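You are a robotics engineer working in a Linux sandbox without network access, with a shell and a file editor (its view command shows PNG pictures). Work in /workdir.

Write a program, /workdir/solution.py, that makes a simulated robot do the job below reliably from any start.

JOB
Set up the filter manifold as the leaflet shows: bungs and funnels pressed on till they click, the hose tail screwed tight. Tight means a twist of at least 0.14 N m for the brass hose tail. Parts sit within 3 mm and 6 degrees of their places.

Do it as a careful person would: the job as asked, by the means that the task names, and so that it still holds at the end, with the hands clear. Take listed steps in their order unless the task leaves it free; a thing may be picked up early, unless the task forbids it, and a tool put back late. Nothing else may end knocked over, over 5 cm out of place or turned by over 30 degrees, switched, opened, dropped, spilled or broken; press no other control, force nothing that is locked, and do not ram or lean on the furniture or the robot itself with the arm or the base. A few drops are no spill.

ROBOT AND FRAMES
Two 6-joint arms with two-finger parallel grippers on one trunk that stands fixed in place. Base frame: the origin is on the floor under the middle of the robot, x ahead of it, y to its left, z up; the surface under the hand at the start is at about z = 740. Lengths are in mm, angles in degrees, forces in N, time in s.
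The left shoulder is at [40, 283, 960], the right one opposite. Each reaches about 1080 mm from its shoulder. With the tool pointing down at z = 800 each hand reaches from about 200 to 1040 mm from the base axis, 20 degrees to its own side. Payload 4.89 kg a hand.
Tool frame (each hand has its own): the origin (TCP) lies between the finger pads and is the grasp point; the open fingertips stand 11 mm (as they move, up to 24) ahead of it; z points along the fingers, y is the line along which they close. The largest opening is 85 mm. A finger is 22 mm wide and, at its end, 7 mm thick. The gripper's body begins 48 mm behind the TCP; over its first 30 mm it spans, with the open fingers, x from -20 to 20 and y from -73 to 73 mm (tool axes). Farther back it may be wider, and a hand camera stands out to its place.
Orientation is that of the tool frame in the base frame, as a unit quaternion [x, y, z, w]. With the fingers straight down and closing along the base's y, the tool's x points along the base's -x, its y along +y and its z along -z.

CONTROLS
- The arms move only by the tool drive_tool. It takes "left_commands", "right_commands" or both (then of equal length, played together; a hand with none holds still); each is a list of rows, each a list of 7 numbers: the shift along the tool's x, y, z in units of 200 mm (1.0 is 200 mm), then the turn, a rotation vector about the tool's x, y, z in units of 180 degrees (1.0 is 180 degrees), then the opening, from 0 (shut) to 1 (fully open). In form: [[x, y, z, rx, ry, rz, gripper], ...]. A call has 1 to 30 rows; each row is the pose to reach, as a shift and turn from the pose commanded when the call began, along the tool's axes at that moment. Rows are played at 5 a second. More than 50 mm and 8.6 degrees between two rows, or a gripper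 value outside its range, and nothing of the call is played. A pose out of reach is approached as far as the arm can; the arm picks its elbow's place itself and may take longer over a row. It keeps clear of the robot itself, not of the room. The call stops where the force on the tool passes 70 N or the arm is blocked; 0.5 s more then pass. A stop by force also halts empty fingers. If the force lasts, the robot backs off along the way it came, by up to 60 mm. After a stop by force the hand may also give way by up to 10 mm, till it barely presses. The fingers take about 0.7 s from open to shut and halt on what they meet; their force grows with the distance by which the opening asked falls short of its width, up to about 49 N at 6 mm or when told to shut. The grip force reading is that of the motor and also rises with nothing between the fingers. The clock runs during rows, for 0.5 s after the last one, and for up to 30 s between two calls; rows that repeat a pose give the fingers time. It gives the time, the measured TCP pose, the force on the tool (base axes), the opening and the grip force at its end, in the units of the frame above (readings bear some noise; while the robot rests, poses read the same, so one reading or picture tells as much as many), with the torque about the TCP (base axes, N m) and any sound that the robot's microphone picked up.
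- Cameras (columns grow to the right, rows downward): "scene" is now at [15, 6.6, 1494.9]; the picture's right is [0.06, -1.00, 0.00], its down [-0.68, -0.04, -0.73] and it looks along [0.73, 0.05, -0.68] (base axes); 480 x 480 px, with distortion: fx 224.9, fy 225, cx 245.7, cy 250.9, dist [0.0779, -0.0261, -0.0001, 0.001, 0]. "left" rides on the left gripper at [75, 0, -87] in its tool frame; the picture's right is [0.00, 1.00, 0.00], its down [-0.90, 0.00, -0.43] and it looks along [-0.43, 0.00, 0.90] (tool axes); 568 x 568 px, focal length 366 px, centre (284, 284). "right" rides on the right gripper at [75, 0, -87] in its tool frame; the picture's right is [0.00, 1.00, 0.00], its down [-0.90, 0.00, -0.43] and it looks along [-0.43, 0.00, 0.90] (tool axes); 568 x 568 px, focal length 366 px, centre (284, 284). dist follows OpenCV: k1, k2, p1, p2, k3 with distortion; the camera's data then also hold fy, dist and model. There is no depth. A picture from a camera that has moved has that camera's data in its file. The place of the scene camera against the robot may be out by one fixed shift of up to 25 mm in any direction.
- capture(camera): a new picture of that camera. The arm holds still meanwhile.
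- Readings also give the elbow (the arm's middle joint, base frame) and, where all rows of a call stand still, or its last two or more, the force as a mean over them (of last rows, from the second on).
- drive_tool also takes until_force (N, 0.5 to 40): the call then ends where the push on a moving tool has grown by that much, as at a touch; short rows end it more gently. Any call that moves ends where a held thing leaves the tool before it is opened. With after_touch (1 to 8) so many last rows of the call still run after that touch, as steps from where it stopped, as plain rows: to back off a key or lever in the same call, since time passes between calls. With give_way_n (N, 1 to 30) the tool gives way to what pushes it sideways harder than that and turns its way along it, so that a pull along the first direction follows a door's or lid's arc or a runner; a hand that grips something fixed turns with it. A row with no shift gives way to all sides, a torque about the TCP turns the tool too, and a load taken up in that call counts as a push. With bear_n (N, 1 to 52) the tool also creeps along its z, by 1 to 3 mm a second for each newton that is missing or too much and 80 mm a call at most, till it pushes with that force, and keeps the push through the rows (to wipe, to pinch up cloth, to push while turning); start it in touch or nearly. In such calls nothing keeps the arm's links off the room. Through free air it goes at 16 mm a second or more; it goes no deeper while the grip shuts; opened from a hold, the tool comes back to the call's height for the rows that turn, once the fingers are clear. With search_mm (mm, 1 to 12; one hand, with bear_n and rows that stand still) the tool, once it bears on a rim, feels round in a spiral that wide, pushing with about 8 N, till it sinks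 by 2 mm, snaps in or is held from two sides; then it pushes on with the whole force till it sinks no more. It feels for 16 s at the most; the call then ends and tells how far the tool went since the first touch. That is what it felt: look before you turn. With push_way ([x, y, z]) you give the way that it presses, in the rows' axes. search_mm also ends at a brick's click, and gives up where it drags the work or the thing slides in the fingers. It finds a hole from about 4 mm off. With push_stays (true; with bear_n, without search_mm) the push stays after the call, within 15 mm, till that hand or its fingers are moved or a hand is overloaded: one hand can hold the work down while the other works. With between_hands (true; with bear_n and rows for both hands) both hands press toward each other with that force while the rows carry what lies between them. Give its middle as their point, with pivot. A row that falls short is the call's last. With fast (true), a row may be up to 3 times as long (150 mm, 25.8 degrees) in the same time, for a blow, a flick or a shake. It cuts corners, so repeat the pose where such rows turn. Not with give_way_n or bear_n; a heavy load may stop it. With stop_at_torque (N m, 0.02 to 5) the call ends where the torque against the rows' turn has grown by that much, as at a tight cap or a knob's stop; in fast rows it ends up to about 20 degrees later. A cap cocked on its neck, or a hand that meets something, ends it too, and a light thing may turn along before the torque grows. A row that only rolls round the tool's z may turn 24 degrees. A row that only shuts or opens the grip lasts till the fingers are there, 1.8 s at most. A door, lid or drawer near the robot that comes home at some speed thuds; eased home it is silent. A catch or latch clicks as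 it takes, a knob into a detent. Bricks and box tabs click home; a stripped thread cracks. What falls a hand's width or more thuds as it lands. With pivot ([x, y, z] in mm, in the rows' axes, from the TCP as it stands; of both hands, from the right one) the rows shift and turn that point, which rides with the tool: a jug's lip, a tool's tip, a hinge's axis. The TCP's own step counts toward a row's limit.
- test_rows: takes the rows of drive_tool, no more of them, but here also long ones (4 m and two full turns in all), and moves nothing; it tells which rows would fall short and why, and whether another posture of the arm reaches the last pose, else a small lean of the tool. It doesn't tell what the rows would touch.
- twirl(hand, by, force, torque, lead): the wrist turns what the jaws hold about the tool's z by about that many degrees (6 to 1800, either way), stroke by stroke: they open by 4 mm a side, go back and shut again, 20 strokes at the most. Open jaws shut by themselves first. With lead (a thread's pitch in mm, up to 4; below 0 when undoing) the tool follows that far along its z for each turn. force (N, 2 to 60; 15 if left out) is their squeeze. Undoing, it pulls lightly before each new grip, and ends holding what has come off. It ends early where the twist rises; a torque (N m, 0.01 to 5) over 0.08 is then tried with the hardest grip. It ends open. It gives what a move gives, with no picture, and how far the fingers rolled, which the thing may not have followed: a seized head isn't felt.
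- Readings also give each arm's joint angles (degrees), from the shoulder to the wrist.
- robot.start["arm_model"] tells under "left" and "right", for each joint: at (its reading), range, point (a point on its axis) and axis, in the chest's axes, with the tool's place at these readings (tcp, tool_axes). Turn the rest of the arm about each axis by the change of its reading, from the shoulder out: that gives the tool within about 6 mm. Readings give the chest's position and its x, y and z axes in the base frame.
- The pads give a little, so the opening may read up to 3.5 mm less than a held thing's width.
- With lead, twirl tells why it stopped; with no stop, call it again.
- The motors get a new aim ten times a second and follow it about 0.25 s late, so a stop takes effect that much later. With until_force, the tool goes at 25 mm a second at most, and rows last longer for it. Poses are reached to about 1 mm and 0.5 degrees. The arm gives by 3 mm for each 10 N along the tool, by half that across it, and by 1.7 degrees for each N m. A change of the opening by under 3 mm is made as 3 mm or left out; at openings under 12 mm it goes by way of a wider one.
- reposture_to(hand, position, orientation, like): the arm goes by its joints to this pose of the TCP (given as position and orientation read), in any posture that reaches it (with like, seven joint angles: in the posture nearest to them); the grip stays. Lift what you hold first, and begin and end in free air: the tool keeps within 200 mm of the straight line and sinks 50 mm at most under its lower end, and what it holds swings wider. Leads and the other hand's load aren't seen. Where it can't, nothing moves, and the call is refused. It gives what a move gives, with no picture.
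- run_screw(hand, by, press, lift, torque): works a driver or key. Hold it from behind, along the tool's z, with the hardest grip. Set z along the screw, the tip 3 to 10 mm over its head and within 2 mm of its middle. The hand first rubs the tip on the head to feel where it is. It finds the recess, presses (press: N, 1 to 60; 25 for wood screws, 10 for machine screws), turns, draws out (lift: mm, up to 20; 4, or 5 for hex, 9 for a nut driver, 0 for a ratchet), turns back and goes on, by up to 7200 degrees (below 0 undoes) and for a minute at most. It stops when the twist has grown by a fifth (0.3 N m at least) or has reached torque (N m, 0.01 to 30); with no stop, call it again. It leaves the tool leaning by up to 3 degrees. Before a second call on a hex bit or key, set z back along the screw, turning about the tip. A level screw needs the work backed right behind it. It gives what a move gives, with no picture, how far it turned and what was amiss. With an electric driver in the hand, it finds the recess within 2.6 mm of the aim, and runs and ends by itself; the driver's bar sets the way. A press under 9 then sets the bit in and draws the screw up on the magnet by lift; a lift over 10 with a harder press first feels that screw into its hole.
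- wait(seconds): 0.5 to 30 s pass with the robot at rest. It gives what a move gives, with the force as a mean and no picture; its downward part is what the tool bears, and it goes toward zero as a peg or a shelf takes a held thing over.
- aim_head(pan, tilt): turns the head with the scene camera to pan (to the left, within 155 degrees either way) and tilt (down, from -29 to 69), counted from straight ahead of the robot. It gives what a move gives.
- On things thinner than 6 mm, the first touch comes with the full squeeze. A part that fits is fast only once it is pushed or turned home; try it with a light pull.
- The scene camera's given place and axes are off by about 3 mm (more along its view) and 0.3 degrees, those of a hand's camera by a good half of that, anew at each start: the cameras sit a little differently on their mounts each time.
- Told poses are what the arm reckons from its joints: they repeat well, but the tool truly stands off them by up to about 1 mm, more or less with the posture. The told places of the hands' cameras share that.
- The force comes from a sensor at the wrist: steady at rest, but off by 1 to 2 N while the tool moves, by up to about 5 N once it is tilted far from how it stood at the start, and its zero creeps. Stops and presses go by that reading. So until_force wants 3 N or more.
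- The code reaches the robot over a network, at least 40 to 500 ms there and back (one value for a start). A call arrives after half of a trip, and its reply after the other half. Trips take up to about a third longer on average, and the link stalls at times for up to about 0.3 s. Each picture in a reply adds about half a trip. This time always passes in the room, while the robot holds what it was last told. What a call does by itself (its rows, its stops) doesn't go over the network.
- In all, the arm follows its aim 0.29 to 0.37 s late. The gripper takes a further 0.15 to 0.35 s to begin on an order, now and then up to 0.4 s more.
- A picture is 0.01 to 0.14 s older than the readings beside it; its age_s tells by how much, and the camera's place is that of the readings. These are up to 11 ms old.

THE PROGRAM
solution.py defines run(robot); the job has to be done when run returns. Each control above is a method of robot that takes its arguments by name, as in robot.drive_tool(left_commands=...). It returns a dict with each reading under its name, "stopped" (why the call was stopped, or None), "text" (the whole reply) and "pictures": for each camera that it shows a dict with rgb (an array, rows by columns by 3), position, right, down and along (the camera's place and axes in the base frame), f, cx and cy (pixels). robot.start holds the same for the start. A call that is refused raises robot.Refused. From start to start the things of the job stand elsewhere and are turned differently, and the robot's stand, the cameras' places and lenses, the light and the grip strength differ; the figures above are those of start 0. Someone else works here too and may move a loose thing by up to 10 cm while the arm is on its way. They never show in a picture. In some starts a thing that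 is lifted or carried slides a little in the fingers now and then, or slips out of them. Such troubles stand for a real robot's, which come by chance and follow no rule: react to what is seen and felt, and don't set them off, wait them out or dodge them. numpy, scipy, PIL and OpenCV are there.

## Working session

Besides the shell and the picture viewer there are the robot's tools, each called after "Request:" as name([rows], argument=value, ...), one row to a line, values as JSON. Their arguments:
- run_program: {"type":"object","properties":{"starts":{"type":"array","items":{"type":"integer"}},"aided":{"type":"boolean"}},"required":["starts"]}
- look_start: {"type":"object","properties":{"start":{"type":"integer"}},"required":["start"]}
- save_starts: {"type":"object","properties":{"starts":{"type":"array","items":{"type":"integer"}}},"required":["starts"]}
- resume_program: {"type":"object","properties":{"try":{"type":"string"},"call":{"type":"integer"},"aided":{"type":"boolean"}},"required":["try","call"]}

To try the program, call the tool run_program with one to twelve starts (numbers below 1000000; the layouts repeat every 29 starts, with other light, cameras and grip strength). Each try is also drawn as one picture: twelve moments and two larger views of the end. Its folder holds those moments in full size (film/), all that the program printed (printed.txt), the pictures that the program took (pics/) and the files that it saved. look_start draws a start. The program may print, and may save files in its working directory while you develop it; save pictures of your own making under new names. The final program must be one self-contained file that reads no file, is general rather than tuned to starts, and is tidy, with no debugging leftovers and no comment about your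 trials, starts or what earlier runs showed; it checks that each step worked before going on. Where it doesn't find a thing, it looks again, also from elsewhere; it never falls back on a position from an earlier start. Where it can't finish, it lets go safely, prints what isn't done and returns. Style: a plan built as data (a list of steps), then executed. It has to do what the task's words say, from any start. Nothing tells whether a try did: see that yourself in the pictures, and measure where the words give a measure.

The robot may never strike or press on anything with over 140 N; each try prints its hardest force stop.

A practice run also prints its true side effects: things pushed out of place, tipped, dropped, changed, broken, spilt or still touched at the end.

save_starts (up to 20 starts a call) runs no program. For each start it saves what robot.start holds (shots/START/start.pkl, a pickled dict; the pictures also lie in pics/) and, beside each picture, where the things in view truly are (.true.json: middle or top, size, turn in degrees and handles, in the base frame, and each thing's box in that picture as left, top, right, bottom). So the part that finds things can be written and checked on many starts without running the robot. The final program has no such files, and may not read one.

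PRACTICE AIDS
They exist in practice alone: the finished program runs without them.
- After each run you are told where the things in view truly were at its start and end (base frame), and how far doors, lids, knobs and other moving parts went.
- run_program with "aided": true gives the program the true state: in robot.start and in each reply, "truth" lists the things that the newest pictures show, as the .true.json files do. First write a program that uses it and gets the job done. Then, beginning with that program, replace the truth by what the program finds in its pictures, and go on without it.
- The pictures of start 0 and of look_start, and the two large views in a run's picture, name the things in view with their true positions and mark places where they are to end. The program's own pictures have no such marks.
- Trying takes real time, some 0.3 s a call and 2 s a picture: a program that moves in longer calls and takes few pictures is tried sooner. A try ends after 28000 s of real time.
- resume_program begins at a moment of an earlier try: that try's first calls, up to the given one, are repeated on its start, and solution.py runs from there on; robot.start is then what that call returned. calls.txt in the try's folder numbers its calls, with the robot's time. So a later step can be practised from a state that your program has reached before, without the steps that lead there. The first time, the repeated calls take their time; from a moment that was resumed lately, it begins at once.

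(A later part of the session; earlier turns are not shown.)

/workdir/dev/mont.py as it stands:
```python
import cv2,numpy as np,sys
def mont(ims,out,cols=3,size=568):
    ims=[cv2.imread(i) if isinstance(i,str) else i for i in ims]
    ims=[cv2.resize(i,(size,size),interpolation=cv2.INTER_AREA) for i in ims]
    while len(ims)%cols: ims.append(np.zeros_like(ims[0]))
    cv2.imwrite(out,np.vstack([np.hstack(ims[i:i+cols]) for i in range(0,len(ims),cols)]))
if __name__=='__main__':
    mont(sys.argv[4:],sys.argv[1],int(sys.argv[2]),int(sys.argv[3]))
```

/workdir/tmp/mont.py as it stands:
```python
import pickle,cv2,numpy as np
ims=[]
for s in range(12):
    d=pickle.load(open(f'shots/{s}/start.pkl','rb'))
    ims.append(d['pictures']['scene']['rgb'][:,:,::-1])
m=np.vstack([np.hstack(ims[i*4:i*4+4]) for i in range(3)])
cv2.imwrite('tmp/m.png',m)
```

```bash
cd /workdir && cat src/f_* src/g_*
```

```text
# ---------------------------------------------------------------- planning motions

FAR = 40.0
HOVER, LIFT, PLAY = 70.0, 45.0, 22.0


def gaps(hand, poses, balls, obstacles):
    """For each pose, how far the hand and the arm stay from the table and from the obstacles."""
    arm = posture(hand, poses)
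    knuckle, link, out = arm["knuckle"], arm["wrist"] - arm["knuckle"], arm["outward"]
    forearm = knuckle + WRIST_OFFSET * out
    joints = [knuckle + share * link for share in (-0.2, 0.4)] + [knuckle + way * out for way in (70, 150)]
    joints += [forearm + share * (arm["elbow"] - forearm) for share in (0.15, 0.3, 0.45, 0.6)]
    centres = np.concatenate([poses[:, None, :3] + balls[:, :3] @ arm["axes"].swapaxes(1, 2), np.stack(joints, 1)], 1)
    radii = np.broadcast_to(np.append(balls[:, 3], [50.0] * len(joints)), centres.shape[:2])
    low, high = (centres - radii[..., None]).min(1), (centres + radii[..., None]).max(1)
    gap = np.full(len(poses), FAR)
    for body in obstacles:
        corners = body.to_world(np.vstack(body.shape.hulls()))
        near = np.all((low < corners.max(0) + FAR) & (high > corners.min(0) - FAR), 1)
        if near.any():
            gap[near] = np.minimum(gap[near], (body.shape.distance(body.to_own(centres[near])) - radii[near]).min(1))
    return low[:, 2] - TABLE, gap


def between(hand, start, goal, step, swing):
    """Poses on the straight way to the goal, turning the way that the wrist allows."""
    ends = np.array([start, goal])
    arm = posture(hand, ends)
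    natural = arm["swing"] + arm["roll"]
    ends[:, 3] = natural + wrap(ends[:, 3] - natural)
    way = ends[1] - ends[0]
    count = int(np.ceil(max(np.linalg.norm(way[:3]) / step, np.linalg.norm(way[3:]) / swing, 1)))
    return ends[0] + way * np.linspace(0, 1, count + 1)[1:, None]


def route(hand, start, goal, balls, obstacles):
    """The corners of a short way to the goal that keeps clear of the obstacles and within reach."""
    def raised(pose, level):
        inward = unit((shoulder(hand) - pose[:3]) * [1, 1, 0])
        poses = shifted(pose, max(level - pose[2], 0.0) * UP + np.arange(0.0, 300.0, 10.0)[:, None] * inward)
        return poses[np.argmax(posture(hand, poses)["spare"] > 8)]

    def cost(corners):
        poses = np.vstack([start, *(between(hand, a, b, 15.0, 6.0) for a, b in zip([start, *corners], corners))])
        spare = posture(hand, poses)["spare"]
        if spare.min() < min(spare[0], spare[-1], 1.0) - 1:
            return np.inf
        floor, gap = gaps(hand, poses, balls, obstacles)
        if gap.min() < min(gap[0], gap[-1], 10.0) - 2 or floor.min() < min(floor[0], floor[-1], 15.0) - 2:
            return np.inf
        tight = np.clip(1 - np.minimum(gap, floor - 50) / 32, 0, 1.5)
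        return len(poses) + 25 * np.sum(tight ** 2) + 3 * len(corners)

    levels = TABLE + np.array([110, 150, 200, 250, 300, 360])
    ways = [[goal]] + [[raised(start, level), raised(goal, level)] + [goal] for level in levels]
    round_about = [[raised(start, level), np.array([x, y * SIDE[hand], level, 0, 0, 0]), raised(goal, level), goal]
                   for level in levels[1:] for x, y in ((520, 300), (600, 50), (700, 450))]
    for choice in (ways, round_about):
        costs = [cost(corners) for corners in choice]
        if min(costs) < np.inf:
            return choice[np.argmin(costs)]
    raise Trouble("there is no clear way for the arm")


def view_pose(hand, target, distance, yaw, obstacles):
    """The cost and the pose of the best view down on the target, past the fingers; the cost may be infinite."""
    angles = np.array(np.meshgrid(np.arange(-180, 180, 15.0), np.arange(-30, 41, 5.0), np.arange(-30, 31, 7.5)))
    poses = np.c_[np.zeros((angles[0].size, 3)), angles.reshape(3, -1).T]
    axes = tool_axes(poses)
    ray = axes @ turn([0, -14, 0]) @ UP
    poses[:, :3] = target - distance * ray - axes @ CAMERA_PLACE
    costs = angle_between(ray, -UP) + 0.6 * np.abs(wrap(poses[:, 3] - yaw))
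    costs[posture(hand, poses)["spare"] < 8] = np.inf
    handy = np.argsort(costs)[:300]
    floor, gap = gaps(hand, poses[handy], hand_balls(OPEN), obstacles)
    costs[handy[np.minimum(floor, gap) < 25]] = np.inf
    best = handy[np.argmin(costs[handy])]
    return costs[best], poses[best]


def holding(load, body):
    """The tool pose at which a load (a body in the tool frame) stands as the given body does."""
    axes = body.axes @ load.axes.T
    return pose_of(body.origin - axes @ load.origin, axes)


def aligned(pose, load, target):
    """The pose nearest to the given one that brings the load onto the target, however it is spun about its axis."""
    now = load.from_tool(pose)
    tilt = turn(unit(np.cross(now.axis, target.axis)) * angle_between(now.axis, target.axis))
    return holding(load, Body(load.shape, target.origin, tilt @ now.axes))


# ---------------------------------------------------------------- planning grasps

def grasp_poses(hold, body):
    """Tool poses for each angle of the hold (rows) and each spin about the part's axis (columns)."""
    angles = np.array(hold.angles, float)[:, None]
    spins = np.arange(30.0, 360.0, 60.0) if hold.height < body.shape.nut else np.arange(0.0, 360.0, 10.0)
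    axes = body.axes @ turn(spins[:, None] * UP) @ turn((angles + 180) * [0, 1, 0])[:, None]
    slant = np.radians(angles)
    bite = np.minimum(hold.bite, (hold.height - hold.floor - 11 * np.abs(np.sin(slant))) / np.abs(np.cos(slant)))
    return pose_of(body.to_world(hold.height * UP) - (fingertip(hold.width) - bite)[..., None] * axes[..., 2], axes)


def grasp_costs(hand, hold, poses, obstacles=None):
    """How awkward it is to take or release a part at each pose; without obstacles, only reach counts."""
    costs = np.where(lean_of(poses) < 53, (lean_of(poses) / 40) ** 2 + 1 / (1 + hold.bite), np.inf)
    able = costs < np.inf
    if able.any():
        tried = poses[able]
        arm = posture(hand, np.stack([tried, backed(tried, HOVER), shifted(tried, LIFT * UP)]))
        spare, strain = arm["spare"].min(0), 0.5 * (arm["roll"][0] / 180) ** 2
        costs[able] += np.where(spare > 4, np.clip(1 - spare / 40, 0, 1) ** 2 + strain, np.inf)
    able = costs < np.inf
    if able.any() and obstacles is not None:
        tried = poses[able]
        checks = [(tried, hold.width), (shifted(tried, LIFT * UP), hold.width)]
        checks += [(backed(tried, way), hold.width + PLAY) for way in (0, HOVER / 2, HOVER)]
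        floor, gap = np.min([gaps(hand, at, hand_balls(opening), obstacles) for at, opening in checks], 0)
        costs[able] += np.where((floor > 1.8) & (gap > 3.5), 2 * np.clip(1 - gap / 20, 0, 1) ** 2, np.inf)
    return costs


def best_grasps(hand, hold, body, obstacles=None):
    """For each angle of the hold, the cost and the pose of its best grasp."""
    poses = grasp_poses(hold, body)
    costs = grasp_costs(hand, hold, poses, obstacles)
    return costs.min(1), poses[np.arange(len(poses)), costs.argmin(1)]


def workable(hand, hold, pose, obstacles):
    """Whether a grasp that has been corrected a little is still within reach and free."""
    floor, gap = gaps(hand, pose[None], hand_balls(hold.width + PLAY), obstacles)
    return lean_of(pose) < 58 and posture(hand, pose)["spare"] > -2 and floor[0] > -4 and gap[0] > 0


def apart_from(body, obstacles):
    """The obstacles that do not stand right under a body."""
    return [other for other in obstacles if np.hypot(*(other.middle - body.origin)[:2]) > 20]


@dataclass
class Leg:
    """One carry: the tool's poses at its two ends, and how the part stands there."""
    hand: str
    hold: Hold
    pick: np.ndarray
    put: np.ndarray
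    start: Body
    goal: Body
    final: bool

    def pick_at(self, body):
        """The pose that takes the part in the same way if it stands as this body."""
        grasp = self.start.in_tool(self.pick)
        return holding(grasp, body) if self.hold.height < body.shape.nut else aligned(self.pick, grasp, body)


def next_leg(bench, part, seat, ready):
    """The first carry of the cheapest chain that brings the part to its seat, by way of the table if need be.

    ready is the hand that is over the table already.
    """
    kind, obstacles, leg_cost = part.kind, bench.obstacles(part), 2.0
    choices = [(hand, hold) for hand in SIDE for hold in kind.holds]
    grips = [(hand, hold, angle) for hand, hold in choices for angle in hold.angles]
    places = bench.free_places(part.body, seat, obstacles)

    def options(body, exact):
        near = apart_from(body, obstacles) if body is seat or body is part.body and part.propped else obstacles
        found = [best_grasps(hand, hold, body, near if exact else None) for hand, hold in choices]
        costs, poses = map(np.concatenate, zip(*found))
        if body is seat:
            costs += [(angle / 30) ** 2 if hold is kind.holds[0] else np.inf for _, hold, angle in grips]
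        elif body is part.body:
            costs += [0.4 * (hand != ready) for hand, _, _ in grips]
        elif kind is BASE and body.axis[2] > 0.99:
            costs += 2.0
        return costs, poses

    def cheapest():
        while True:
            costs = np.array([table[0] for table in tables])
            legs = (costs[:, None] + costs).min(2) + leg_cost
            legs[tipping] = np.inf
            legs[tipping, 1] = leg_cost + 2.0
            totals, previous = dijkstra(legs, indices=0, return_predecessors=True)
            chain = [1]
            while previous[chain[0]] >= 0:
                chain.insert(0, previous[chain[0]])
            if totals[1] == np.inf or checked.issuperset(chain):
                return totals[1], chain
            index = min(set(chain) - checked)
            tables[index] = options(stations[index], True)
            checked.add(index)

    stations, tables, tipping, checked = [part.body, seat], [], [], set()
    lying = {kind.rights, *(e for e in kind.rests if abs(e) < 45)} - {90}
    for most, (elevations, count) in enumerate((((), 0), ([90], 24), (sorted(lying), 5)), 2):
        for place, elevation in product(places[:count], elevations):
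            for azimuth in range(0, 360, 45) if elevation < 90 else [0]:
                tipping += [len(stations)] * (elevation not in kind.rests)
                stations.append(resting(kind.shape, place, elevation, azimuth))
        tables += [options(body, False) for body in stations[len(tables):]]
        total, chain = cheapest()
        if total < most * (leg_cost + 1):
            break
    if total == np.inf:
        raise Trouble(f"no grip brings the {kind.name} to its place")
    (pick_costs, picks), (put_costs, puts) = tables[0], tables[chain[1]]
    best = np.argmin(pick_costs + put_costs)
    return Leg(*grips[best][:2], picks[best], puts[best], part.body, stations[chain[1]], chain[1] == 1)


def aside(bench, arm, kind):
    """A tool pose at which the arm can lay its load on the table, however it sits in the fingers."""
    obstacles, body = bench.obstacles(), arm.load.from_tool(arm.pose)
    yaws, leans = (a.ravel() for a in np.meshgrid(np.arange(-180, 180, 30.0), np.arange(-50, 51, 5.0)))
    poses = np.c_[np.zeros((len(yaws), 3)), yaws, leans[:, None] * heading(yaws)[:, :2]]
    axes, hand = tool_axes(poses), hand_balls(arm.hold.width)
    lowest = (axes[:, 2] @ arm.load.to_world(np.vstack(kind.shape.hulls())).T).min(1)
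    fall = np.maximum(lowest + 2.5 - (axes[:, 2] @ hand[:, :3].T - hand[:, 3]).min(1), 0.0)
    elevations = elevation_of(axes @ arm.load.axis)
    topple = np.min([np.abs(elevations - rest) + 15 * (rest != 90) for rest in kind.rests], 0)
    best = np.inf, None
    for rank, place in enumerate(bench.free_places(body, body, obstacles)[:8]):
        poses[:, :3] = np.c_[(place - axes @ arm.load.middle)[:, :2], TABLE - lowest + fall]
        costs = grasp_costs(arm.hand, arm.hold, poses, obstacles) + topple / 6 + fall / 4 + 0.2 * rank
        best = min(best, (costs.min(), poses[np.argmin(costs)].copy()), key=lambda pair: pair[0])
    if best[1] is None:
        raise Trouble(f"there is no room to put the {kind.name} down")
    return best[1]


# ---------------------------------------------------------------- driving an arm

def give(pose, force):
    """How far the commanded pose must lie beyond the tool for it to push with this force."""
    along = tool_axes(pose)[:, 2]
    return 0.3 * force + 0.17 * along * (along @ force)


class Arm:
    """One arm with its gripper and camera; aim is the pose last commanded, from which rows count."""

    def __init__(self, robot, hand):
        self.robot, self.hand = robot, hand
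        self.mount = np.zeros(6)
        self.zero = np.zeros(3)
        self.clicked = False
        self.hold = self.load = None
        self.read(robot.start)
        self.aim, self.asked = self.pose, min(self.opening, OPEN)

    def call(self, control, **arguments):
        try:
            reply = getattr(self.robot, control)(**arguments)
        except self.robot.Refused as refusal:
            raise Trouble(f"the robot refused to {control}: {refusal}") from refusal
        self.clicked |= "snap" in str(reply.get("heard"))
        return reply

    def read(self, reply):
        axes = Rotation.from_quat(reply[self.hand + "_orientation"]).as_matrix()
        self.pose = pose_of(np.array(reply[self.hand + "_position"], float), axes)
        self.opening, self.grip = reply[self.hand + "_opening"], reply[self.hand + "_grasp_force"]
        self.force = np.array(reply[self.hand + "_wrist_force"], float) - self.zero
        self.stopped = reply.get("stopped")

    def tare(self):
        self.zero, self.force = self.zero + self.force, np.zeros(3)

    def held(self):
        return [] if self.load is None else [self.load.from_tool(self.pose)]

    def balls(self):
        balls = hand_balls(max(self.opening, self.asked))
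        if self.load is None:
            return balls
        points = self.load.to_world(np.vstack(self.load.shape.hulls())[::3])
        return np.vstack([balls, np.c_[points, np.ones(len(points))]])

    def picture(self):
        data = self.call("capture", camera=self.hand)["pictures"][self.hand]
        return Picture(self.hand, data, self.pose, self.opening, self.mount)

    def play(self, poses, **options):
        """Plays the poses as rows; tells whether they ran to their end."""
        for first in range(0, len(poses), 22):
            some, axes = np.array(poses[first:first + 22]), tool_axes(self.aim)
            turns = Rotation.from_matrix(axes.T @ tool_axes(some)).as_rotvec(degrees=True)
            rows = np.c_[(some[:, :3] - self.aim[:3]) @ axes / 200, turns / 180, [self.asked / OPEN] * len(some)]
            self.read(self.call("drive_tool", **{self.hand + "_commands": rows.tolist()}, **options))
            self.aim = self.pose if self.stopped else some[-1]
            if self.load and (self.opening < 0.6 * self.hold.width or self.grip < 1.5
                              or "left the tool" in str(self.stopped)):
                self.load = None
                raise Trouble("the part has left the fingers")
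            if self.stopped:
                return False
        return True

    def follow(self, corners, **options):
        """Goes straight from corner to corner through free air; tells whether nothing stopped it."""
        poses = []
        for start, goal in zip([self.aim, *corners], corners):
            poses += [*poses[-1:], *between(self.hand, start, goal, 32.0 if self.load else 45.0, 7.5)]
        if not self.play(poses, **options):
            return False
        error = self.pose - self.aim
        error[3] = wrap(error[3])
        self.aim = self.aim + error * (1.0 if np.abs(error).max() > 1.5 else 0.5)
        return np.abs(error).max() < 8

    def move(self, *corners, **options):
        if not self.follow(corners, **options):
            raise Trouble(f"the {self.hand} arm was held up on its way")

    def feel(self, corners, force):
        """Goes slowly from corner to corner until it touches something; tells whether it did."""
        self.tare()
        return not self.play(np.vstack([between(self.hand, start, goal, 5.0, 2.0)
                                        for start, goal in zip([self.aim, *corners], corners)]), until_force=force)

    def lower(self, pose, height, past, force):
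        """Comes straight down on a pose, feeling its way from that height over it to a little past it."""
        self.move(shifted(pose, (height + 10) * UP), shifted(pose, (height + 2) * UP))
        self.aim = self.pose
        return self.feel([shifted(pose, height * UP), shifted(pose, -past * UP)], force)

    def set_opening(self, opening):
        self.asked = min(opening, OPEN)
        self.play([self.aim] * 3)

    def withdraw(self):
        """Lets go and backs off along the fingers."""
        width = max(self.opening, self.hold.width) if self.load else self.opening
        self.load = None
        self.set_opening(width + PLAY)
        self.follow([backed(self.aim, HOVER)])

    def relax(self):
        """Takes the push off the tool without lifting it."""
        for _ in range(3):
            if np.linalg.norm(self.force) > 4:
                goal = shifted(self.aim, 0.9 * give(self.pose, self.force))
                self.play(between(self.hand, self.aim, goal, 20.0, 5.0))

    def push(self, forces):
        """Presses straight down, harder and harder, until something clicks or the tool sinks in."""
        floor = self.pose[2] - 4.0
        for force in forces:
            for _ in range(2):
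                if not self.clicked and self.force[2] < force - 4 and self.pose[2] > floor:
                    goal = shifted(self.aim, give(self.pose, self.force * [0.7, 0.7, 1.0] - force * UP))
                    self.play([*between(self.hand, self.aim, goal, 3.0, 2.0), goal])
        self.relax()

    def bear(self, force, **options):
        """Creeps straight down until it pushes with that force."""
        self.play([self.aim] * 5, bear_n=force, push_way=(-UP @ tool_axes(self.aim)).tolist(), **options)
        self.aim = shifted(self.pose, -give(self.pose, self.force))

    def twirl(self, by, **options):
        self.load = None
        self.read(self.call("twirl", hand=self.hand, by=by, **options))
        self.aim, self.asked = self.pose, min(self.opening, OPEN)

    def note_load(self, picture, body):
        """Takes the part that rested as this body to be held now, where the picture shows it."""
        load = body.in_tool(self.pose)
        body = load.moved(load.to_world(self.hold.height * UP) * [0, -1, 0]).from_tool(self.pose)
        free = freedoms(np.diag([1.5, 1.5, 0.4]), 0.5 * np.eye(3))
        self.load = fit(picture, [body], free, search=3.0).applied(body).in_tool(self.pose)

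    def watch_load(self, picture):
        """Follows the held part, should it have slid or swung in the fingers; tells whether it was made out."""
        x, y, z = tool_axes(self.pose).T
        body, down = self.held()[0], unit(y * y[2] - UP)
        pivot = body.to_world(self.hold.height * UP)
        guesses = [body.moved(slide * down, turn(swing * y), pivot)
                   for slide in (0, 7) for swing in (0, -13, 13, -26, 26, -40, 40)]
        free = freedoms([4 * down, 2 * np.cross(y, down), 0.4 * y], [4 * y, x, z])
        seen, support = best_fit(picture, guesses, lambda guess: free, (), 6.0)
        shift, ray = seen.middle - body.middle, unit(body.middle - picture.origin)
        if support > 0.33 and (np.linalg.norm(shift - 0.75 * ray * (shift @ ray)) > 1.0
                               or angle_between(seen.axis, body.axis) > 2.5):
            self.load = seen.in_tool(self.pose)
        return support > 0.33
```

```bash
cd /workdir && cat src/h_*; cat dev/trace.py; cat build.sh
```

```text
# ---------------------------------------------------------------- the job

ROUNDS = ((0, 0), (60, -45), (-40, 45))
MOST_STEPS, MOST_TROUBLES = 40, 9


class Job:
    def __init__(self, robot):
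        self.arms = {hand: Arm(robot, hand) for hand in SIDE}
        self.arm = self.arms["right"]
        self.bench = Bench()
        self.fast = set()         # seats whose parts have clicked or are screwed tight
        self.checked = set()      # seats whose parts have been seen in place

    # ---- getting about and looking

    def travel(self, arm, goal):
        arm.move(*route(arm.hand, arm.aim, goal, arm.balls(), self.bench.obstacles()))

    def park(self, arm):
        home = np.array([380.0, 640.0 * SIDE[arm.hand], 1080.0, 0.0, 0.0, 0.0])
        if np.linalg.norm(arm.pose[:3] - home[:3]) > 20:
            self.travel(arm, home)

    def take(self, hand):
        """The arm to work with, once the other one is out of its way."""
        for other in self.arms.values():
            if other.hand != hand:
                self.park(other)
        self.arm = self.arms[hand]
        return self.arm

    def view(self, target, distance, hands=SIDE, yaw=0.0):
        """A picture of the target from above, by the handiest of the hands."""
        views = {hand: view_pose(hand, np.array(target, float), distance, yaw, self.bench.obstacles()) for hand in hands}
        hand = min(views, key=lambda hand: views[hand][0] + 15 * (hand != self.arm.hand))
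        if views[hand][0] == np.inf:
            raise Trouble("the cameras cannot get a view of a place")
        arm = self.take(hand)
        arm.asked = OPEN
        self.travel(arm, views[hand][1])
        return arm.picture()

    def overview(self, offset, yaw):
        """Pictures of the whole table by both hands."""
        return [self.view((x - offset, y + offset * SIDE[hand], TABLE), 430, [hand], yaw * SIDE[hand])
                for hand, outer, inner in (("left", 500, 240), ("right", -280, -20))
                for x, y in ((650, outer), (920, outer), (920, inner), (650, inner))]

    def locate_manifold(self):
        pictures = []
        for offset, yaw in ROUNDS:
            pictures += self.overview(offset, yaw)
            frame = find_manifold(pictures, self.bench.fitted)
            if frame:
                self.bench.frame = frame
                return pictures
        raise Trouble("the manifold is not to be seen")

    def survey(self):
        bench, pictures = self.bench, self.locate_manifold()
        bench.find_fixtures(pictures)
        for hand in ("right", "left"):
            close = [self.view(bench.frame.origin + 60 * UP, 290, [hand], yaw) for yaw in (-90, 0, 90)]
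            self.arms[hand].mount, bench.frame = calibrate(close, bench.frame)
            pictures += close
        for picture in pictures:
            picture.remount(self.arms[picture.hand].mount)
            bench.absorb(picture)
        self.search(KINDS, ROUNDS[1:])
        bench.mark_ground()

    def search(self, kinds, rounds=ROUNDS):
        """Looks over the table from new places for as long as parts of these kinds are missing."""
        for offset, yaw in rounds:
            if any(map(self.bench.missing, kinds)):
                pictures = self.overview(offset, yaw)
                if DISC in kinds and (offset, yaw) == ROUNDS[0]:
                    self.bench.find_fixtures(pictures)
                for picture in pictures:
                    self.bench.absorb(picture)

    # ---- handling

    def approach(self, part, leg):
        """Brings the open fingers round the part; tells whether it lay as the leg expects."""
        bench, hover = self.bench, backed(leg.pick, HOVER)
        if elevation_of(hover[:3] + tool_axes(hover) @ CAMERA_PLACE - part.body.middle) < 45:
            bench.absorb(self.view(part.body.middle, 230, [leg.hand], leg.pick[3]))
            if part not in bench.loose:
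                raise Trouble(f"the {part.kind.name} is not where it was")
        arm = self.take(leg.hand)
        arm.asked, arm.hold = min(leg.hold.width + PLAY, OPEN), leg.hold
        self.travel(arm, hover)
        picture = arm.picture()
        bench.absorb(picture)
        if part in bench.loose and not bench.confirm(picture, part):
            bench.loose.remove(part)
        if part not in bench.loose:
            raise Trouble(f"the {part.kind.name} is not where it was")
        pose, others = leg.pick_at(part.body), apart_from(part.body, bench.obstacles(part))
        if angle_between(part.body.axis, leg.start.axis) > 9 or not workable(arm.hand, leg.hold, pose, others):
            return False
        if arm.feel([backed(pose, HOVER - 5), pose], 8) and np.linalg.norm((arm.pose - pose)[:3]) > 3:
            raise Trouble(f"the fingers met something on the way to the {part.kind.name}")
        return True

    def pick(self, part, leg):
        bench, arm, name, before = self.bench, self.arm, part.kind.name, part.body
        if not bench.confirm(arm.picture(), part) or angle_between(part.body.axis, before.axis) > 9:
            raise Trouble(f"the {name} is not between the fingers")
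        pose = leg.pick_at(part.body)
        if np.linalg.norm((arm.pose - pose)[:3]) > 1.3:
            arm.aim = arm.pose
            arm.move(pose)
        arm.set_opening(leg.hold.shut)
        if abs(arm.opening - leg.hold.width + 1) > 4.5:
            raise Trouble(f"the fingers closed on {arm.opening:.0f} mm, not on the {name}")
        bench.loose.remove(part)
        arm.note_load(arm.picture(), part.body)
        arm.move(shifted(arm.aim, LIFT * UP))

    def set_down(self, kind, pose, height):
        """Lowers the held part on the table, feeling for it from that height on, and sees how it comes to lie."""
        arm = self.arm
        arm.lower(pose, height, 10, 4)
        arm.relax()
        body = arm.held()[0]
        elevation = min(kind.rests, key=lambda rest: abs(rest - elevation_of(body.axis)))
        if elevation < 90:
            body = resting(kind.shape, body.middle, elevation, bearing(body.axis))
        else:
            body = resting(kind.shape, body.origin, elevation, bearing(body.axes[:, 0]))
        self.bench.loose.append(Part(kind, body))
        arm.withdraw()
        self.bench.absorb(arm.picture())
        if self.bench.missing(kind):
            self.bench.absorb(self.view(body.middle, 260))

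    def stage(self, kind, leg):
        """Sets the held part down on the table, to be taken anew."""
        bench, arm = self.bench, self.arm
        self.travel(arm, shifted(leg.put, LIFT * UP))
        picture = arm.picture()
        if not arm.watch_load(picture):
            raise Trouble(f"the {kind.name} does not sit in the fingers as it should")
        bench.absorb(picture, arm.held())
        pose, obstacles = aligned(leg.put, arm.load, leg.goal), bench.obstacles()
        room = min(body.shape.distance(body.to_own(leg.goal.middle)) for body in obstacles)
        if room < kind.shape.bound[0] or not workable(arm.hand, arm.hold, pose, obstacles):
            raise Trouble(f"the {kind.name} cannot be set down as planned")
        self.set_down(kind, pose, 10)

    def insert(self, kind, place, pose):
        """Lowers the held part into its seat, and keeps hold of it."""
        bench, arm = self.bench, self.arm
        slack = 6.7 if kind is TAIL else 3.5
        self.travel(arm, shifted(pose, (kind.entry + 22) * UP))
        for _ in range(3):
            picture = arm.picture()
            if not arm.watch_load(picture):
                raise Trouble(f"the {kind.name} does not sit in the fingers as it should")
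            if not bench.track_manifold(picture, arm.held()):
                raise Trouble("the manifold is not where it was")
            seat = bench.find_seat(picture, kind, place, arm.held())
            pose = aligned(pose, arm.load, seat)
            if (not workable(arm.hand, arm.hold, pose, apart_from(seat, bench.obstacles()))
                    or kind is TAIL and lean_of(pose) > 3):
                raise Trouble(f"the {kind.name} has swung too far in the fingers")
            arm.asked = 0.0
            touched = arm.lower(pose, kind.entry + 3, 6, 7)
            if arm.pose[2] - pose[2] > slack:
                arm.bear(9, search_mm=5)
                arm.relax()
            if touched and arm.pose[2] - pose[2] < slack:
                return
            arm.move(shifted(arm.pose, (pose[2] - arm.pose[2] + kind.entry + 22) * UP))
            arm.set_opening(arm.hold.shut)
        raise Trouble(f"the {kind.name} does not go in")

    def carry(self, kind, place):
        """Brings a part one leg nearer to its seat."""
        bench = self.bench
        if not bench.parts(kind):
            self.search([kind])
        if not bench.parts(kind):
            raise GivingUp(f"no {kind.name} is to be seen")
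        part = bench.parts(kind)[0]
        leg = next_leg(bench, part, bench.seat(kind, place), self.arm.hand)
        if not self.approach(part, leg):
            return
        self.pick(part, leg)
        if not leg.final:
            return self.stage(kind, leg)
        self.arm.clicked = False
        self.insert(kind, place, leg.put)
        if kind is TAIL:
            return self.screw(place)
        if kind.pressing:
            self.arm.push((15, 28))
        if kind.pressing and self.arm.clicked:
            self.fast.add((kind, place))
        bench.fitted.append((kind, place))
        self.arm.withdraw()

    # ---- making parts fast

    def reach_for(self, hold, body):
        """The arm and the pose with which a fitted part is best reached."""
        others = apart_from(body, self.bench.obstacles())
        options = [(cost + abs(angle) / 10 + (hand != self.arm.hand), hand, pose) for hand in SIDE
                   for angle, cost, pose in zip(hold.angles, *best_grasps(hand, hold, body, others))]
        cost, hand, pose = min(options, key=lambda option: option[0])
        if cost == np.inf:
            raise Trouble("neither hand can reach a fitted part")
        return self.take(hand), pose

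    def screw(self, place):
        """Screws the hose tail, which is between the fingers, tight on its stud."""
        arm = self.arm
        if arm.load:
            arm.bear(6)
            self.bench.fitted.append((TAIL, place))
        for _ in range(3):
            arm.twirl(1440, lead=1.5, force=20, torque=0.3)
            if "torque" in str(arm.stopped):
                self.fast.add((TAIL, place))
                return arm.withdraw()
        raise Trouble("the hose tail does not get tight")

    def screw_again(self, place):
        """Takes the hose tail where it stands on its stud and screws it tight."""
        seat, hold = self.bench.seat(TAIL, place), TAIL.holds[0]
        arm, _ = self.reach_for(hold, seat)
        picture = self.view(seat.middle, 220, [arm.hand])
        body = self.bench.track_manifold(picture) and self.bench.examine(picture, TAIL, place)
        if not body:
            raise Trouble("the hose tail is not on its stud")
        height = body.origin[2] - seat.origin[2]
        seat = self.bench.seat(TAIL, place).moved(max(height, 0.0) * UP)
        arm, pose = self.reach_for(hold, seat.spun(bearing(body.axes[:, 0]) - bearing(seat.axes[:, 0])))
        arm.asked = hold.width + PLAY
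        self.travel(arm, backed(pose, HOVER))
        arm.feel([pose], 8)
        self.screw(place)

    def press(self, kind, place):
        """Presses a part home with the fingertips."""
        seat, hold = self.bench.seat(kind, place), kind.pressing
        arm, pose = self.reach_for(hold, seat)
        x, _, z = tool_axes(pose).T
        edge = pose[:3] + fingertip(hold.width) * z - 11 * np.sign(x[2].round(2)) * x
        pose = shifted(pose, seat.to_world(hold.height * UP) - edge)
        arm.asked, arm.clicked = hold.width, False
        self.travel(arm, shifted(pose, 25 * UP))
        if arm.feel([shifted(pose, 18 * UP), shifted(pose, -5 * UP)], 5):
            arm.push((25, 40, 50, 58) if arm.pose[2] - pose[2] < 4.5 else (12,))
        arm.asked = OPEN
        arm.move(shifted(arm.pose, 10 * UP), backed(shifted(arm.pose, 10 * UP), HOVER))
        if not arm.clicked:
            raise Trouble(f"the {kind.name} has not clicked")
        self.fast.add((kind, place))

    # ---- checking and recovering

    def check(self, kind, place):
        picture = self.arm.picture()
        body = self.bench.track_manifold(picture) and self.bench.examine(picture, kind, place)
        if not (body and sits(body, self.bench.seat(kind, place))):
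            raise Trouble(f"the {kind.name} is not seen on its seat")
        self.checked.add((kind, place))

    def review(self, seats):
        """Looks at each place of these seats and takes note of what is on it, from the top down."""
        bench = self.bench
        for place in sorted({place for _, place in seats}):
            stack = [kind for kind in reversed(KINDS) if (kind, place) in seats]
            picture = self.view(bench.seat(stack[0], place).middle, 220)
            if not bench.track_manifold(picture):
                self.locate_manifold()
                raise Trouble("the manifold has been moved")
            for kind in stack:
                if self.take_note(picture, kind, place):
                    break

    def take_note(self, picture, kind, place):
        """Brings the record of one seat in line with a picture; tells whether the part is in or on it."""
        bench, key = self.bench, (kind, place)
        if kind.pressing and key in self.fast:
            self.checked.add(key)
            return True
        seat = bench.seat(kind, place)
        bench.loose = [part for part in bench.loose if np.linalg.norm(part.body.middle - seat.middle) > 25]
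        bench.fitted = [other for other in bench.fitted if other != key]
        body = bench.examine(picture, kind, place)
        if body and (sits(body, seat) or kind is TAIL):
            bench.fitted.append(key)
        elif body:
            bench.loose.append(Part(kind, body, propped=True))
        if not (body and sits(body, seat)):
            self.fast.discard(key)
            self.checked.discard(key)
        return body is not None

    def free_hand(self, kind):
        """Puts down what the working hand holds, or lets go of what it touches."""
        arm = self.arm
        if arm.stopped:
            arm.relax()
        if arm.load is None:
            return arm.withdraw()
        pose = aside(self.bench, arm, kind)
        self.travel(arm, shifted(pose, LIFT * UP))
        self.set_down(kind, pose, 30)

    def recover(self, kind, place):
        """Frees the hand after a trouble and takes stock of the manifold and of the table."""
        scene = np.append(self.arm.pose[:2], TABLE)
        self.free_hand(kind)
        self.bench.absorb(self.view(scene, 380))
        self.review({*self.bench.fitted, (kind, place)})
        self.search([kind])

    # ---- the steps of the plan

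    def advance(self, kind, place):
        if (kind, place) not in self.bench.fitted:
            self.carry(kind, place)
        elif kind is TAIL and (kind, place) not in self.fast:
            self.screw_again(place)
        elif kind.pressing and (kind, place) not in self.fast:
            self.press(kind, place)
        else:
            self.check(kind, place)

    def install(self, *last):
        """Works on the first seat that is not done, up to the given one, until all of these are."""
        seats, seat, troubled, troubles = SEATS[:SEATS.index(last) + 1], last, False, 0
        for _ in range(MOST_STEPS):
            try:
                if troubled:
                    self.recover(*seat)
                troubled, seat = False, next((seat for seat in seats if seat not in self.checked), None)
                if seat is None:
                    return
                self.advance(*seat)
            except Trouble as trouble:
                troubled, troubles = True, troubles + 1
                if troubles > MOST_TROUBLES:
                    raise GivingUp(trouble) from trouble
        raise GivingUp("a part does not get to its seat")

    def inspect(self):
        """Looks the whole manifold over once more and mends what is amiss."""
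        try:
            self.review(self.bench.fitted)
        except Trouble:
            self.checked.discard(SEATS[-1])
        self.install(*SEATS[-1])

    def clear_hands(self):
        for arm in (self.arm, *self.arms.values()):
            self.park(arm)

    def leave_off(self):
        """Lets go safely and clears the hands, as far as that can be done."""
        with suppress(Trouble):
            self.free_hand(next((kind for kind in KINDS if self.arm.load and kind.shape is self.arm.load.shape), None))
        with suppress(Trouble):
            self.clear_hands()


PLAN = [("finding the manifold and the parts", Job.survey, ()),
        *((f"{kind.name} {kind.places.index(place) + 1}", Job.install, (kind, place)) for kind, place in SEATS),
        ("the last look", Job.inspect, ()),
        ("clearing the hands", Job.clear_hands, ())]


def run(robot):
    job = Job(robot)
    for done, (_, step, arguments) in enumerate(PLAN):
        try:
            step(job, *arguments)
        except (Trouble, GivingUp) as reason:
            job.leave_off()
            print(f"Stopped: {reason}. Not done: {', '.join(name for name, _, _ in PLAN[done:])}.")
            return
    print("The filter manifold is set up.")


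# ======== practice instrumentation (not part of the final program)
import sys as _sys, pickle as _pickle, time as _time, traceback as _tb
np.set_printoptions(suppress=True,linewidth=200,precision=1)
_LOG=open('log.txt','w');_PICS=[];_S={'truth':[],'n':0,'t':0,'job':None}
def _log(*a): print('%4d %6.1f'%(_S['n'],_S['t']),*a,file=_LOG,flush=True)
def _who():
    f=_sys._getframe(2);n=[]
    while f and len(n)<9:
        if f.f_code.co_name not in('wrapper','call','advance','install','play','follow','run','_run','<module>','<listcomp>') and 'self' in f.f_locals and isinstance(f.f_locals['self'],(Arm,Job)): n.append(f.f_code.co_name)
        f=f.f_back
    return '<'.join(n[:3])
class _Robot:
    def __init__(s,r): s.r=r;s.start=r.start;s.Refused=r.Refused
    def __getattr__(s,name):
        def call(**kw):
            r=getattr(s.r,name)(**kw);_S['n']+=1;_S['t']=r.get('time_s',_S['t'])
            if name=='capture':
                t=r.get('truth');_S['truth']=(t['things'] if isinstance(t,dict) else t) or [];_S['pic']=r['pictures'][kw['camera']]
            else:
                h=kw.get('hand') or ('left' if 'left_commands' in kw else 'right')
                p=pose_of(np.array(r[h+'_position']),Rotation.from_quat(r[h+'_orientation']).as_matrix())
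                ex={k:v for k,v in r.items() if k not in('text','pictures','truth','stopped','time_s') and not k.startswith(('left','right','chest','head','stopped'))}
                _log('  ',h[0],_who(),len(kw.get(h+'_commands',[])),{k:v for k,v in kw.items() if 'comm' not in k and k not in('hand','push_way')} or '',p,'F',r[h+'_wrist_force'],'o',r[h+'_opening'],'g',r[h+'_grasp_force'],str(r['stopped']).split(': ')[-1][:40] if r['stopped'] else '',ex or '')
            return r
        return call
_KN={'hose tail':'brass','bung':'bung','filter base':'base','support disc':'disc','funnel':'amber','lid':'lid'}
def _err(kind,body):
    c=[t for t in _S['truth'] if _KN[kind.name] in t['name']]
    if not c: return ''
    t=min(c,key=lambda t:np.linalg.norm(t['centre']-body.middle))
    return 'ERR %s tilt %.1f true %s'%(body.middle-t['centre'],angle_between(body.axis,UP),t['tilt'])
def _b(b): return None if b is None else (b.origin.copy(),b.axes.copy())
def _wrap(cls,name,after=None,before=None):
    f=getattr(cls,name)
    def wrapper(*a,**k):
        if before: before(*a,**k)
        r=f(*a,**k)
        if after: after(r,*a,**k)
        return r
    setattr(cls,name,wrapper)
def _kindof(body): return [k for k in KINDS if k.shape is body.shape][0]
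def _pic(r,arm):
    B=_S['job'].bench
    _PICS.append(dict(n=_S['n'],who=_who(),hand=arm.hand,pose=arm.pose.copy(),opening=arm.opening,mount=arm.mount.copy(),truth=_S['truth'],data={k:v for k,v in _S['pic'].items() if k!='rgb'},
        frame=_b(B.frame),fitted=[(KINDS.index(k),p) for k,p in B.fitted],loose=[(KINDS.index(p.kind),*_b(p.body)) for p in B.loose],fixtures=[(f.shape.size,*_b(f)) for f in (B.rack,B.leaflet) if f],
        load=arm.load and (KINDS.index(_kindof(arm.load)),*_b(arm.load)),hold=arm.hold and arm.hold.height))
    _log('  ',arm.hand[0],'PICTURE',len(_PICS)-1,_who())
_wrap(Arm,'picture',_pic)
_fit0=fit
def fit(*a,**k):
    r=_fit0(*a,**k);_S['fit']=r;return r
_bf0=best_fit
def best_fit(pic,guesses,*a,**k):
    b,s=_bf0(pic,guesses,*a,**k);g=guesses[0];_S['fit']=Fit(np.append(b.middle-g.middle,[0,0,angle_between(b.axis,g.axis)]),None,s,0,None);return b,s
def _f(): r=_S['fit'];return 'sup %.2f n %d ch %s'%(r.support,r.count,r.change)
_wrap(Bench,'confirm',lambda r,s,pic,part,*a:(_sys._getframe(2).f_code.co_name!='absorb' or not r) and _log('      confirm',part.kind.name,part.body.middle,r,_f(),_err(part.kind,part.body)))
def _man(r,s,*a,**k):
    t=[t for t in _S['truth'] if 'manif' in t['name']]
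    _log('      manifold',r,_f(),*(('ERR',s.frame.to_world(np.array([17.3,0,0]))[:2]-t[0]['centre'][:2],'%.1f'%wrap(bearing(s.frame.axes[:,0])-t[0]['yaw'])) if t else()))
_wrap(Bench,'track_manifold',_man)
_wrap(Arm,'watch_load',lambda r,s,*a:_log('      load',_f(),r,_err(_kindof(s.load),s.held()[0])))
_wrap(Arm,'note_load',lambda r,s,*a:_log('      note',_f(),'at',s.load.to_world(s.hold.height*UP),_err(_kindof(s.load),s.held()[0])))
_wrap(Bench,'find_seat',lambda r,s,*a:_log('      seat',_f()))
_wrap(Bench,'examine',lambda r,s,pic,k,p:_log('      seated',bool(r and sits(r,s.seat(k,p))),_f(),k.name,r is not None,_err(k,s.seat(k,p))))
_wrap(Arm,'lower',lambda r,s,pose,*a:_log('      lowered: off',wrap(s.pose-pose)),lambda s,pose,*a:_log('      lower to',pose))
_wrap(Job,'install',None,lambda s,k,p:_log('=====',k.name,p))
_wrap(Job,'recover',None,lambda s,k,p:_log('+++ recover'))
_wrap(Job,'approach',None,lambda s,part,leg:_log('--- pick',part.kind.name,part.body.middle,part.body.axis,leg.hand,leg.hold.height,leg.pick,leg.put,leg.final))
_wrap(Job,'survey',lambda r,s:_log('survey',s.bench.frame.origin,[a.mount for a in s.arms.values()],[(p.kind.name,p.body.middle.round().tolist(),round(p.score,2)) for p in s.bench.loose]))
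_wrap(Job,'__init__',lambda r,s,*a:_S.update(job=s))
_ti=Trouble.__init__
def _tinit(s,*a): Exception.__init__(s,*a);_log('!!!!!',type(s).__name__,*a);_S.setdefault('troubles',[]).append('%d:%s'%(_S['n'],a[0][:48]))
Trouble.__init__=_tinit
_run=run
def run(robot):
    t=_time.time()
    try: _run(_Robot(robot))
    except Exception: _log(_tb.format_exc());print(_tb.format_exc().strip().split('\n')[-1][:150])
    _pickle.dump(_PICS,open('pics.pkl','wb'))
    print('calls',_S['n'],'pics',len(_PICS),'real %.0f'%(_time.time()-t),'cpu %.0f'%_time.process_time(),_S.get('troubles',''))
#!/bin/bash
cd /workdir; cat src/*.py "$@" > solution.py; python3 -m pyflakes solution.py 2>/dev/null; python3 -c "import ast;ast.parse(open('solution.py').read())"; wc -l solution.py
```

```bash
cd /workdir && cat dev/lib.py dev/sum.py dev/show.py dev/t19.py; ls dev runs | head -150
```

```text
import sys,pickle,glob,time,os
import numpy as np
np.set_printoptions(suppress=True,linewidth=200,precision=2)
SRC=''.join(open(f).read() for f in sorted(glob.glob('/workdir/src/*.py')))
exec(compile(SRC,'SRC','exec'))
sys.path.insert(0,'/workdir/dev')
from mont import mont
CAMAX=np.array([[0,1,0],[-.9035,0,-.4285],[-.4285,0,.9035]]).T
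def topic(d,opening=85,read=None,hand=None):
    A=np.stack([d[k] for k in('right','down','along')],1)
    if read and hand+'_position' in read:
        pose=pose_of(np.array(read[hand+'_position']),Rotation.from_quat(read[hand+'_orientation']).as_matrix());opening=read[hand+'_opening']
    else:
        R=A@CAMAX.T;pose=pose_of(d['position']-R@CAMERA_PLACE,R)
    return Picture(hand,d,pose,opening,np.zeros(6))
def load(run):
    V=pickle.load(open(run+'/views.pkl','rb'))
    for v in V: v['P']=topic(v['pic'],85,v['read'],v['hand'])
    return V
RUNS=sorted(glob.glob('/workdir/runs/01[34]_start*'))
def alltruth(V):
    T={}
    for v in V:
        for t in v['truth'] or []: T[(t['name'],tuple(np.round(np.array(t['centre'])/8)))]=t
    L=[]
    for t in T.values():
        if not any(u['name']==t['name'] and np.linalg.norm(np.subtract(u['centre'],t['centre']))<5 for u in L): L.append(t)
    return L
KN={'brass':TAIL,'bung':BUNG,'base':BASE,'disc':DISC,'amber':FUNNEL,'lid':LID}
def tbody(t):
    k=[v for n,v in KN.items() if n in t['name']]
    if not k:
        R=turn(t['yaw']*UP);return None,Body(None,np.array([*t['centre'][:2],TABLE])-R[:,0]*17.3,R)
    k=k[0]
    if t['tilt']>45: return k,resting(k.shape,t['centre'],90-t['tilt'],t['yaw']+(180 if k is FUNNEL else -90))
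    return k,Body(k.shape,np.array(t['centre'])-UP*k.shape.length/2)
def draw(P,bodies,others=(),z=1,col=(0,255,0),im=None):
    if im is None: im=cv2.resize(P.rgb[:,:,::-1],None,fx=z,fy=z,interpolation=cv2.INTER_CUBIC)
    if bodies:
        for p in visible_edges(P,bodies,others)[1]:
            x,y=((p+.5)*z-.5).round().astype(int);cv2.circle(im,(x,y),0 if z<3 else 1,col,-1)
    return im
def crop(P,im,body,z,half=None):
    c=(P.project(body.middle)+.5)*z;h=int(half or body.shape.bound[0]*P.scale(body.middle)*z*1.3)
    return cv2.getRectSubPix(im,(2*h,2*h),(float(c[0]),float(c[1])))
def loadcal(run):
    V=load(run);cal,o,a=pickle.load(open(run+'/cal.pkl','rb'))
    for v in V: v['P'].remount(cal[v['hand']])
    return V,Body(None,o,a)
def tryload(run):
    run=run if run.startswith('/') else glob.glob('/workdir/runs/%s*'%run)[0]
    M=pickle.load(open(run+'/pics.pkl','rb'));F=[f for f in sorted(glob.glob(run+'/pics/*.png'),key=lambda f:int(os.path.basename(f).split('_')[0])) if not os.path.basename(f).startswith('000')]
    for m,f in zip(M,F[-len(M):]): m['file']=f
    return M
def pic(m):
    return Picture(m['hand'],{**m['data'],'rgb':cv2.imread(m['file'])[:,:,::-1]},m['pose'],m['opening'],m['mount'])
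def benchof(m):
    B=Bench();B.frame=m['frame'] and Body(None,*m['frame']);B.loose=[Part(KINDS[k],Body(KINDS[k].shape,o,a)) for k,o,a in m['loose']];F=[Body(Box(s),o,a) for s,o,a in m['fixtures']]+[None,None]
    B.fitted=[(KINDS[k],p) for k,p in m['fitted']];B.rack,B.leaflet=F[:2];return B
def heldof(m): return [Body(KINDS[m['load'][0]].shape,*m['load'][1:]).from_tool(m['pose'])] if m['load'] else []
import sys,re,glob
def nums(s): return [float(x) for x in re.findall(r'-?\d+\.?\d*',s)]
for pat in sys.argv[1:]:
  for run in sorted(glob.glob('/workdir/runs/%s*'%pat)):
    print('##',run.split('/')[-1],end='')
    for l in open(run+'/log.txt'):
        l=re.sub(' +',' ',l.strip());w=l.split(' ')
        if '=====' in l: print('\n%s %s:'%(w[0],l.split('===== ')[1].split(' ')[-2][:4]),end='')
        elif '--- pick' in l: print(' |%s'%('L' if ' left ' in l else 'R'),end='')
        elif 'lower to' in l: v=nums(l.split('lower to')[1]);print(' ln%.0f'%(v[4]**2+v[5]**2)**.5,end='')
        elif 'lowered' in l: print(' L(%.1f %.1f %.1f)'%tuple(nums(l.split('off')[1])[:3]),end='')
        elif 'first touch' in l: print(' S(%s)'%l.split("touch': [")[1].split(']')[0].replace(',',''),end='')
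        elif ' load sup' in l: v=nums(l.split('sup')[1]);print(' ld%.2f(%.1f %.1f %.1f %.0f)'%(v[0],*v[2:5],sum(x*x for x in v[5:8])**.5),end='')
        elif ' seated ' in l: v=nums(l.split('sup')[1]);print(' %s%.2f(%.1f %.1f %.1f %.0f)'%('OK' if 'True' in l else 'NOT',v[0],*v[2:5],sum(x*x for x in v[5:8])**.5),end='')
        elif '!!!!!' in l: print(' !!%s %s'%(w[0],l.split('!!!!!')[1][:60]),end='')
        if 'snap' in l: print(' SNAP',end='')
        if ' push<' in l: print(' p%.0f'%nums(l.split(' F ')[1])[2],end='')
        if 'passed its limit' in l: print(' LIMIT',end='')
    print()
from lib import *
M=tryload(sys.argv[1]);mode=sys.argv[2];ims=[]
for i in sys.argv[3:]:
    m=M[int(i)];P=pic(m);B=benchof(m);H=heldof(m);bodies=H+B.assembly()+[p.body for p in B.loose]
    if mode[0]=='f':
        im=draw(P,[],z=1)
        if 'o' in mode: im=draw(P,bodies,im=im)
    else:
        b=min(H+[p.body for p in B.loose]+B.assembly()[8:],key=lambda b:np.linalg.norm(b.middle-m['pose'][:3]))
        im=crop(P,draw(P,[b] if 'o' in mode else [],z=4),b,4)
    im=cv2.resize(im,(520,520),interpolation=cv2.INTER_AREA);cv2.putText(im,i,(4,18),0,.6,(0,255,255),2);ims.append(im)
mont(ims,'/workdir/tmp/m.png',min(3,len(ims)),520)
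from lib import *
ims=[]
for a in sys.argv[1:]:
    r,i=a.split(':');m=tryload(r)[int(i)];P=pic(m);B=benchof(m);H=heldof(m)
    b=min(H+[p.body for p in B.loose]+B.assembly()[8:],key=lambda b:np.linalg.norm(b.middle-m['pose'][:3]-20*tool_axes(m['pose'])[:,2]))
    im=crop(P,draw(P,[b],z=3),b,3,half=b.shape.bound[0]*P.scale(b.middle)*3*1.6)
    im=cv2.resize(im,(500,500),interpolation=cv2.INTER_AREA);cv2.putText(im,a[-10:],(4,18),0,.6,(0,255,255),2);ims.append(im)
mont(ims,'/workdir/tmp/m.png',min(3,len(ims)),500)
dev:
collect.py
collect2.py
e1.py
e2.py
e3.py
e4.py
e5.py
e6.py
e7.py
e8.py
e9.py
lib.py
mont.py
show.py
sum.py
t1.py
t10.py
t11.py
t12.py
t13.py
t14.py
t15.py
t16.py
t17.py
t18.py
t19.py
t2.py
t20.py
t21.py
t3.py
t4.py
t5.py
t6.py
t7.py
t8.py
t9.py
trace.py
view.py
xlib.py

runs:
002_start1
004_start0
005_start0
006_start0
007_start4
008_start4
009_start4
010_start4
011_start4
012_start4
013_start29
013_start30
013_start31
013_start32
013_start33
013_start34
014_start36
014_start39
014_start41
014_start42
014_start44
014_start47
014_start49
014_start50
014_start51
014_start55
015_start33
016_start35
016_start37
016_start54
017_start33
018_start30
018_start31
018_start32
018_start33
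018_start36
018_start39
019_start30
019_start31
019_start32
019_start33
019_start34
019_start36
019_start39
019_start41
019_start49
019_start50
019_start51
019_start55
```

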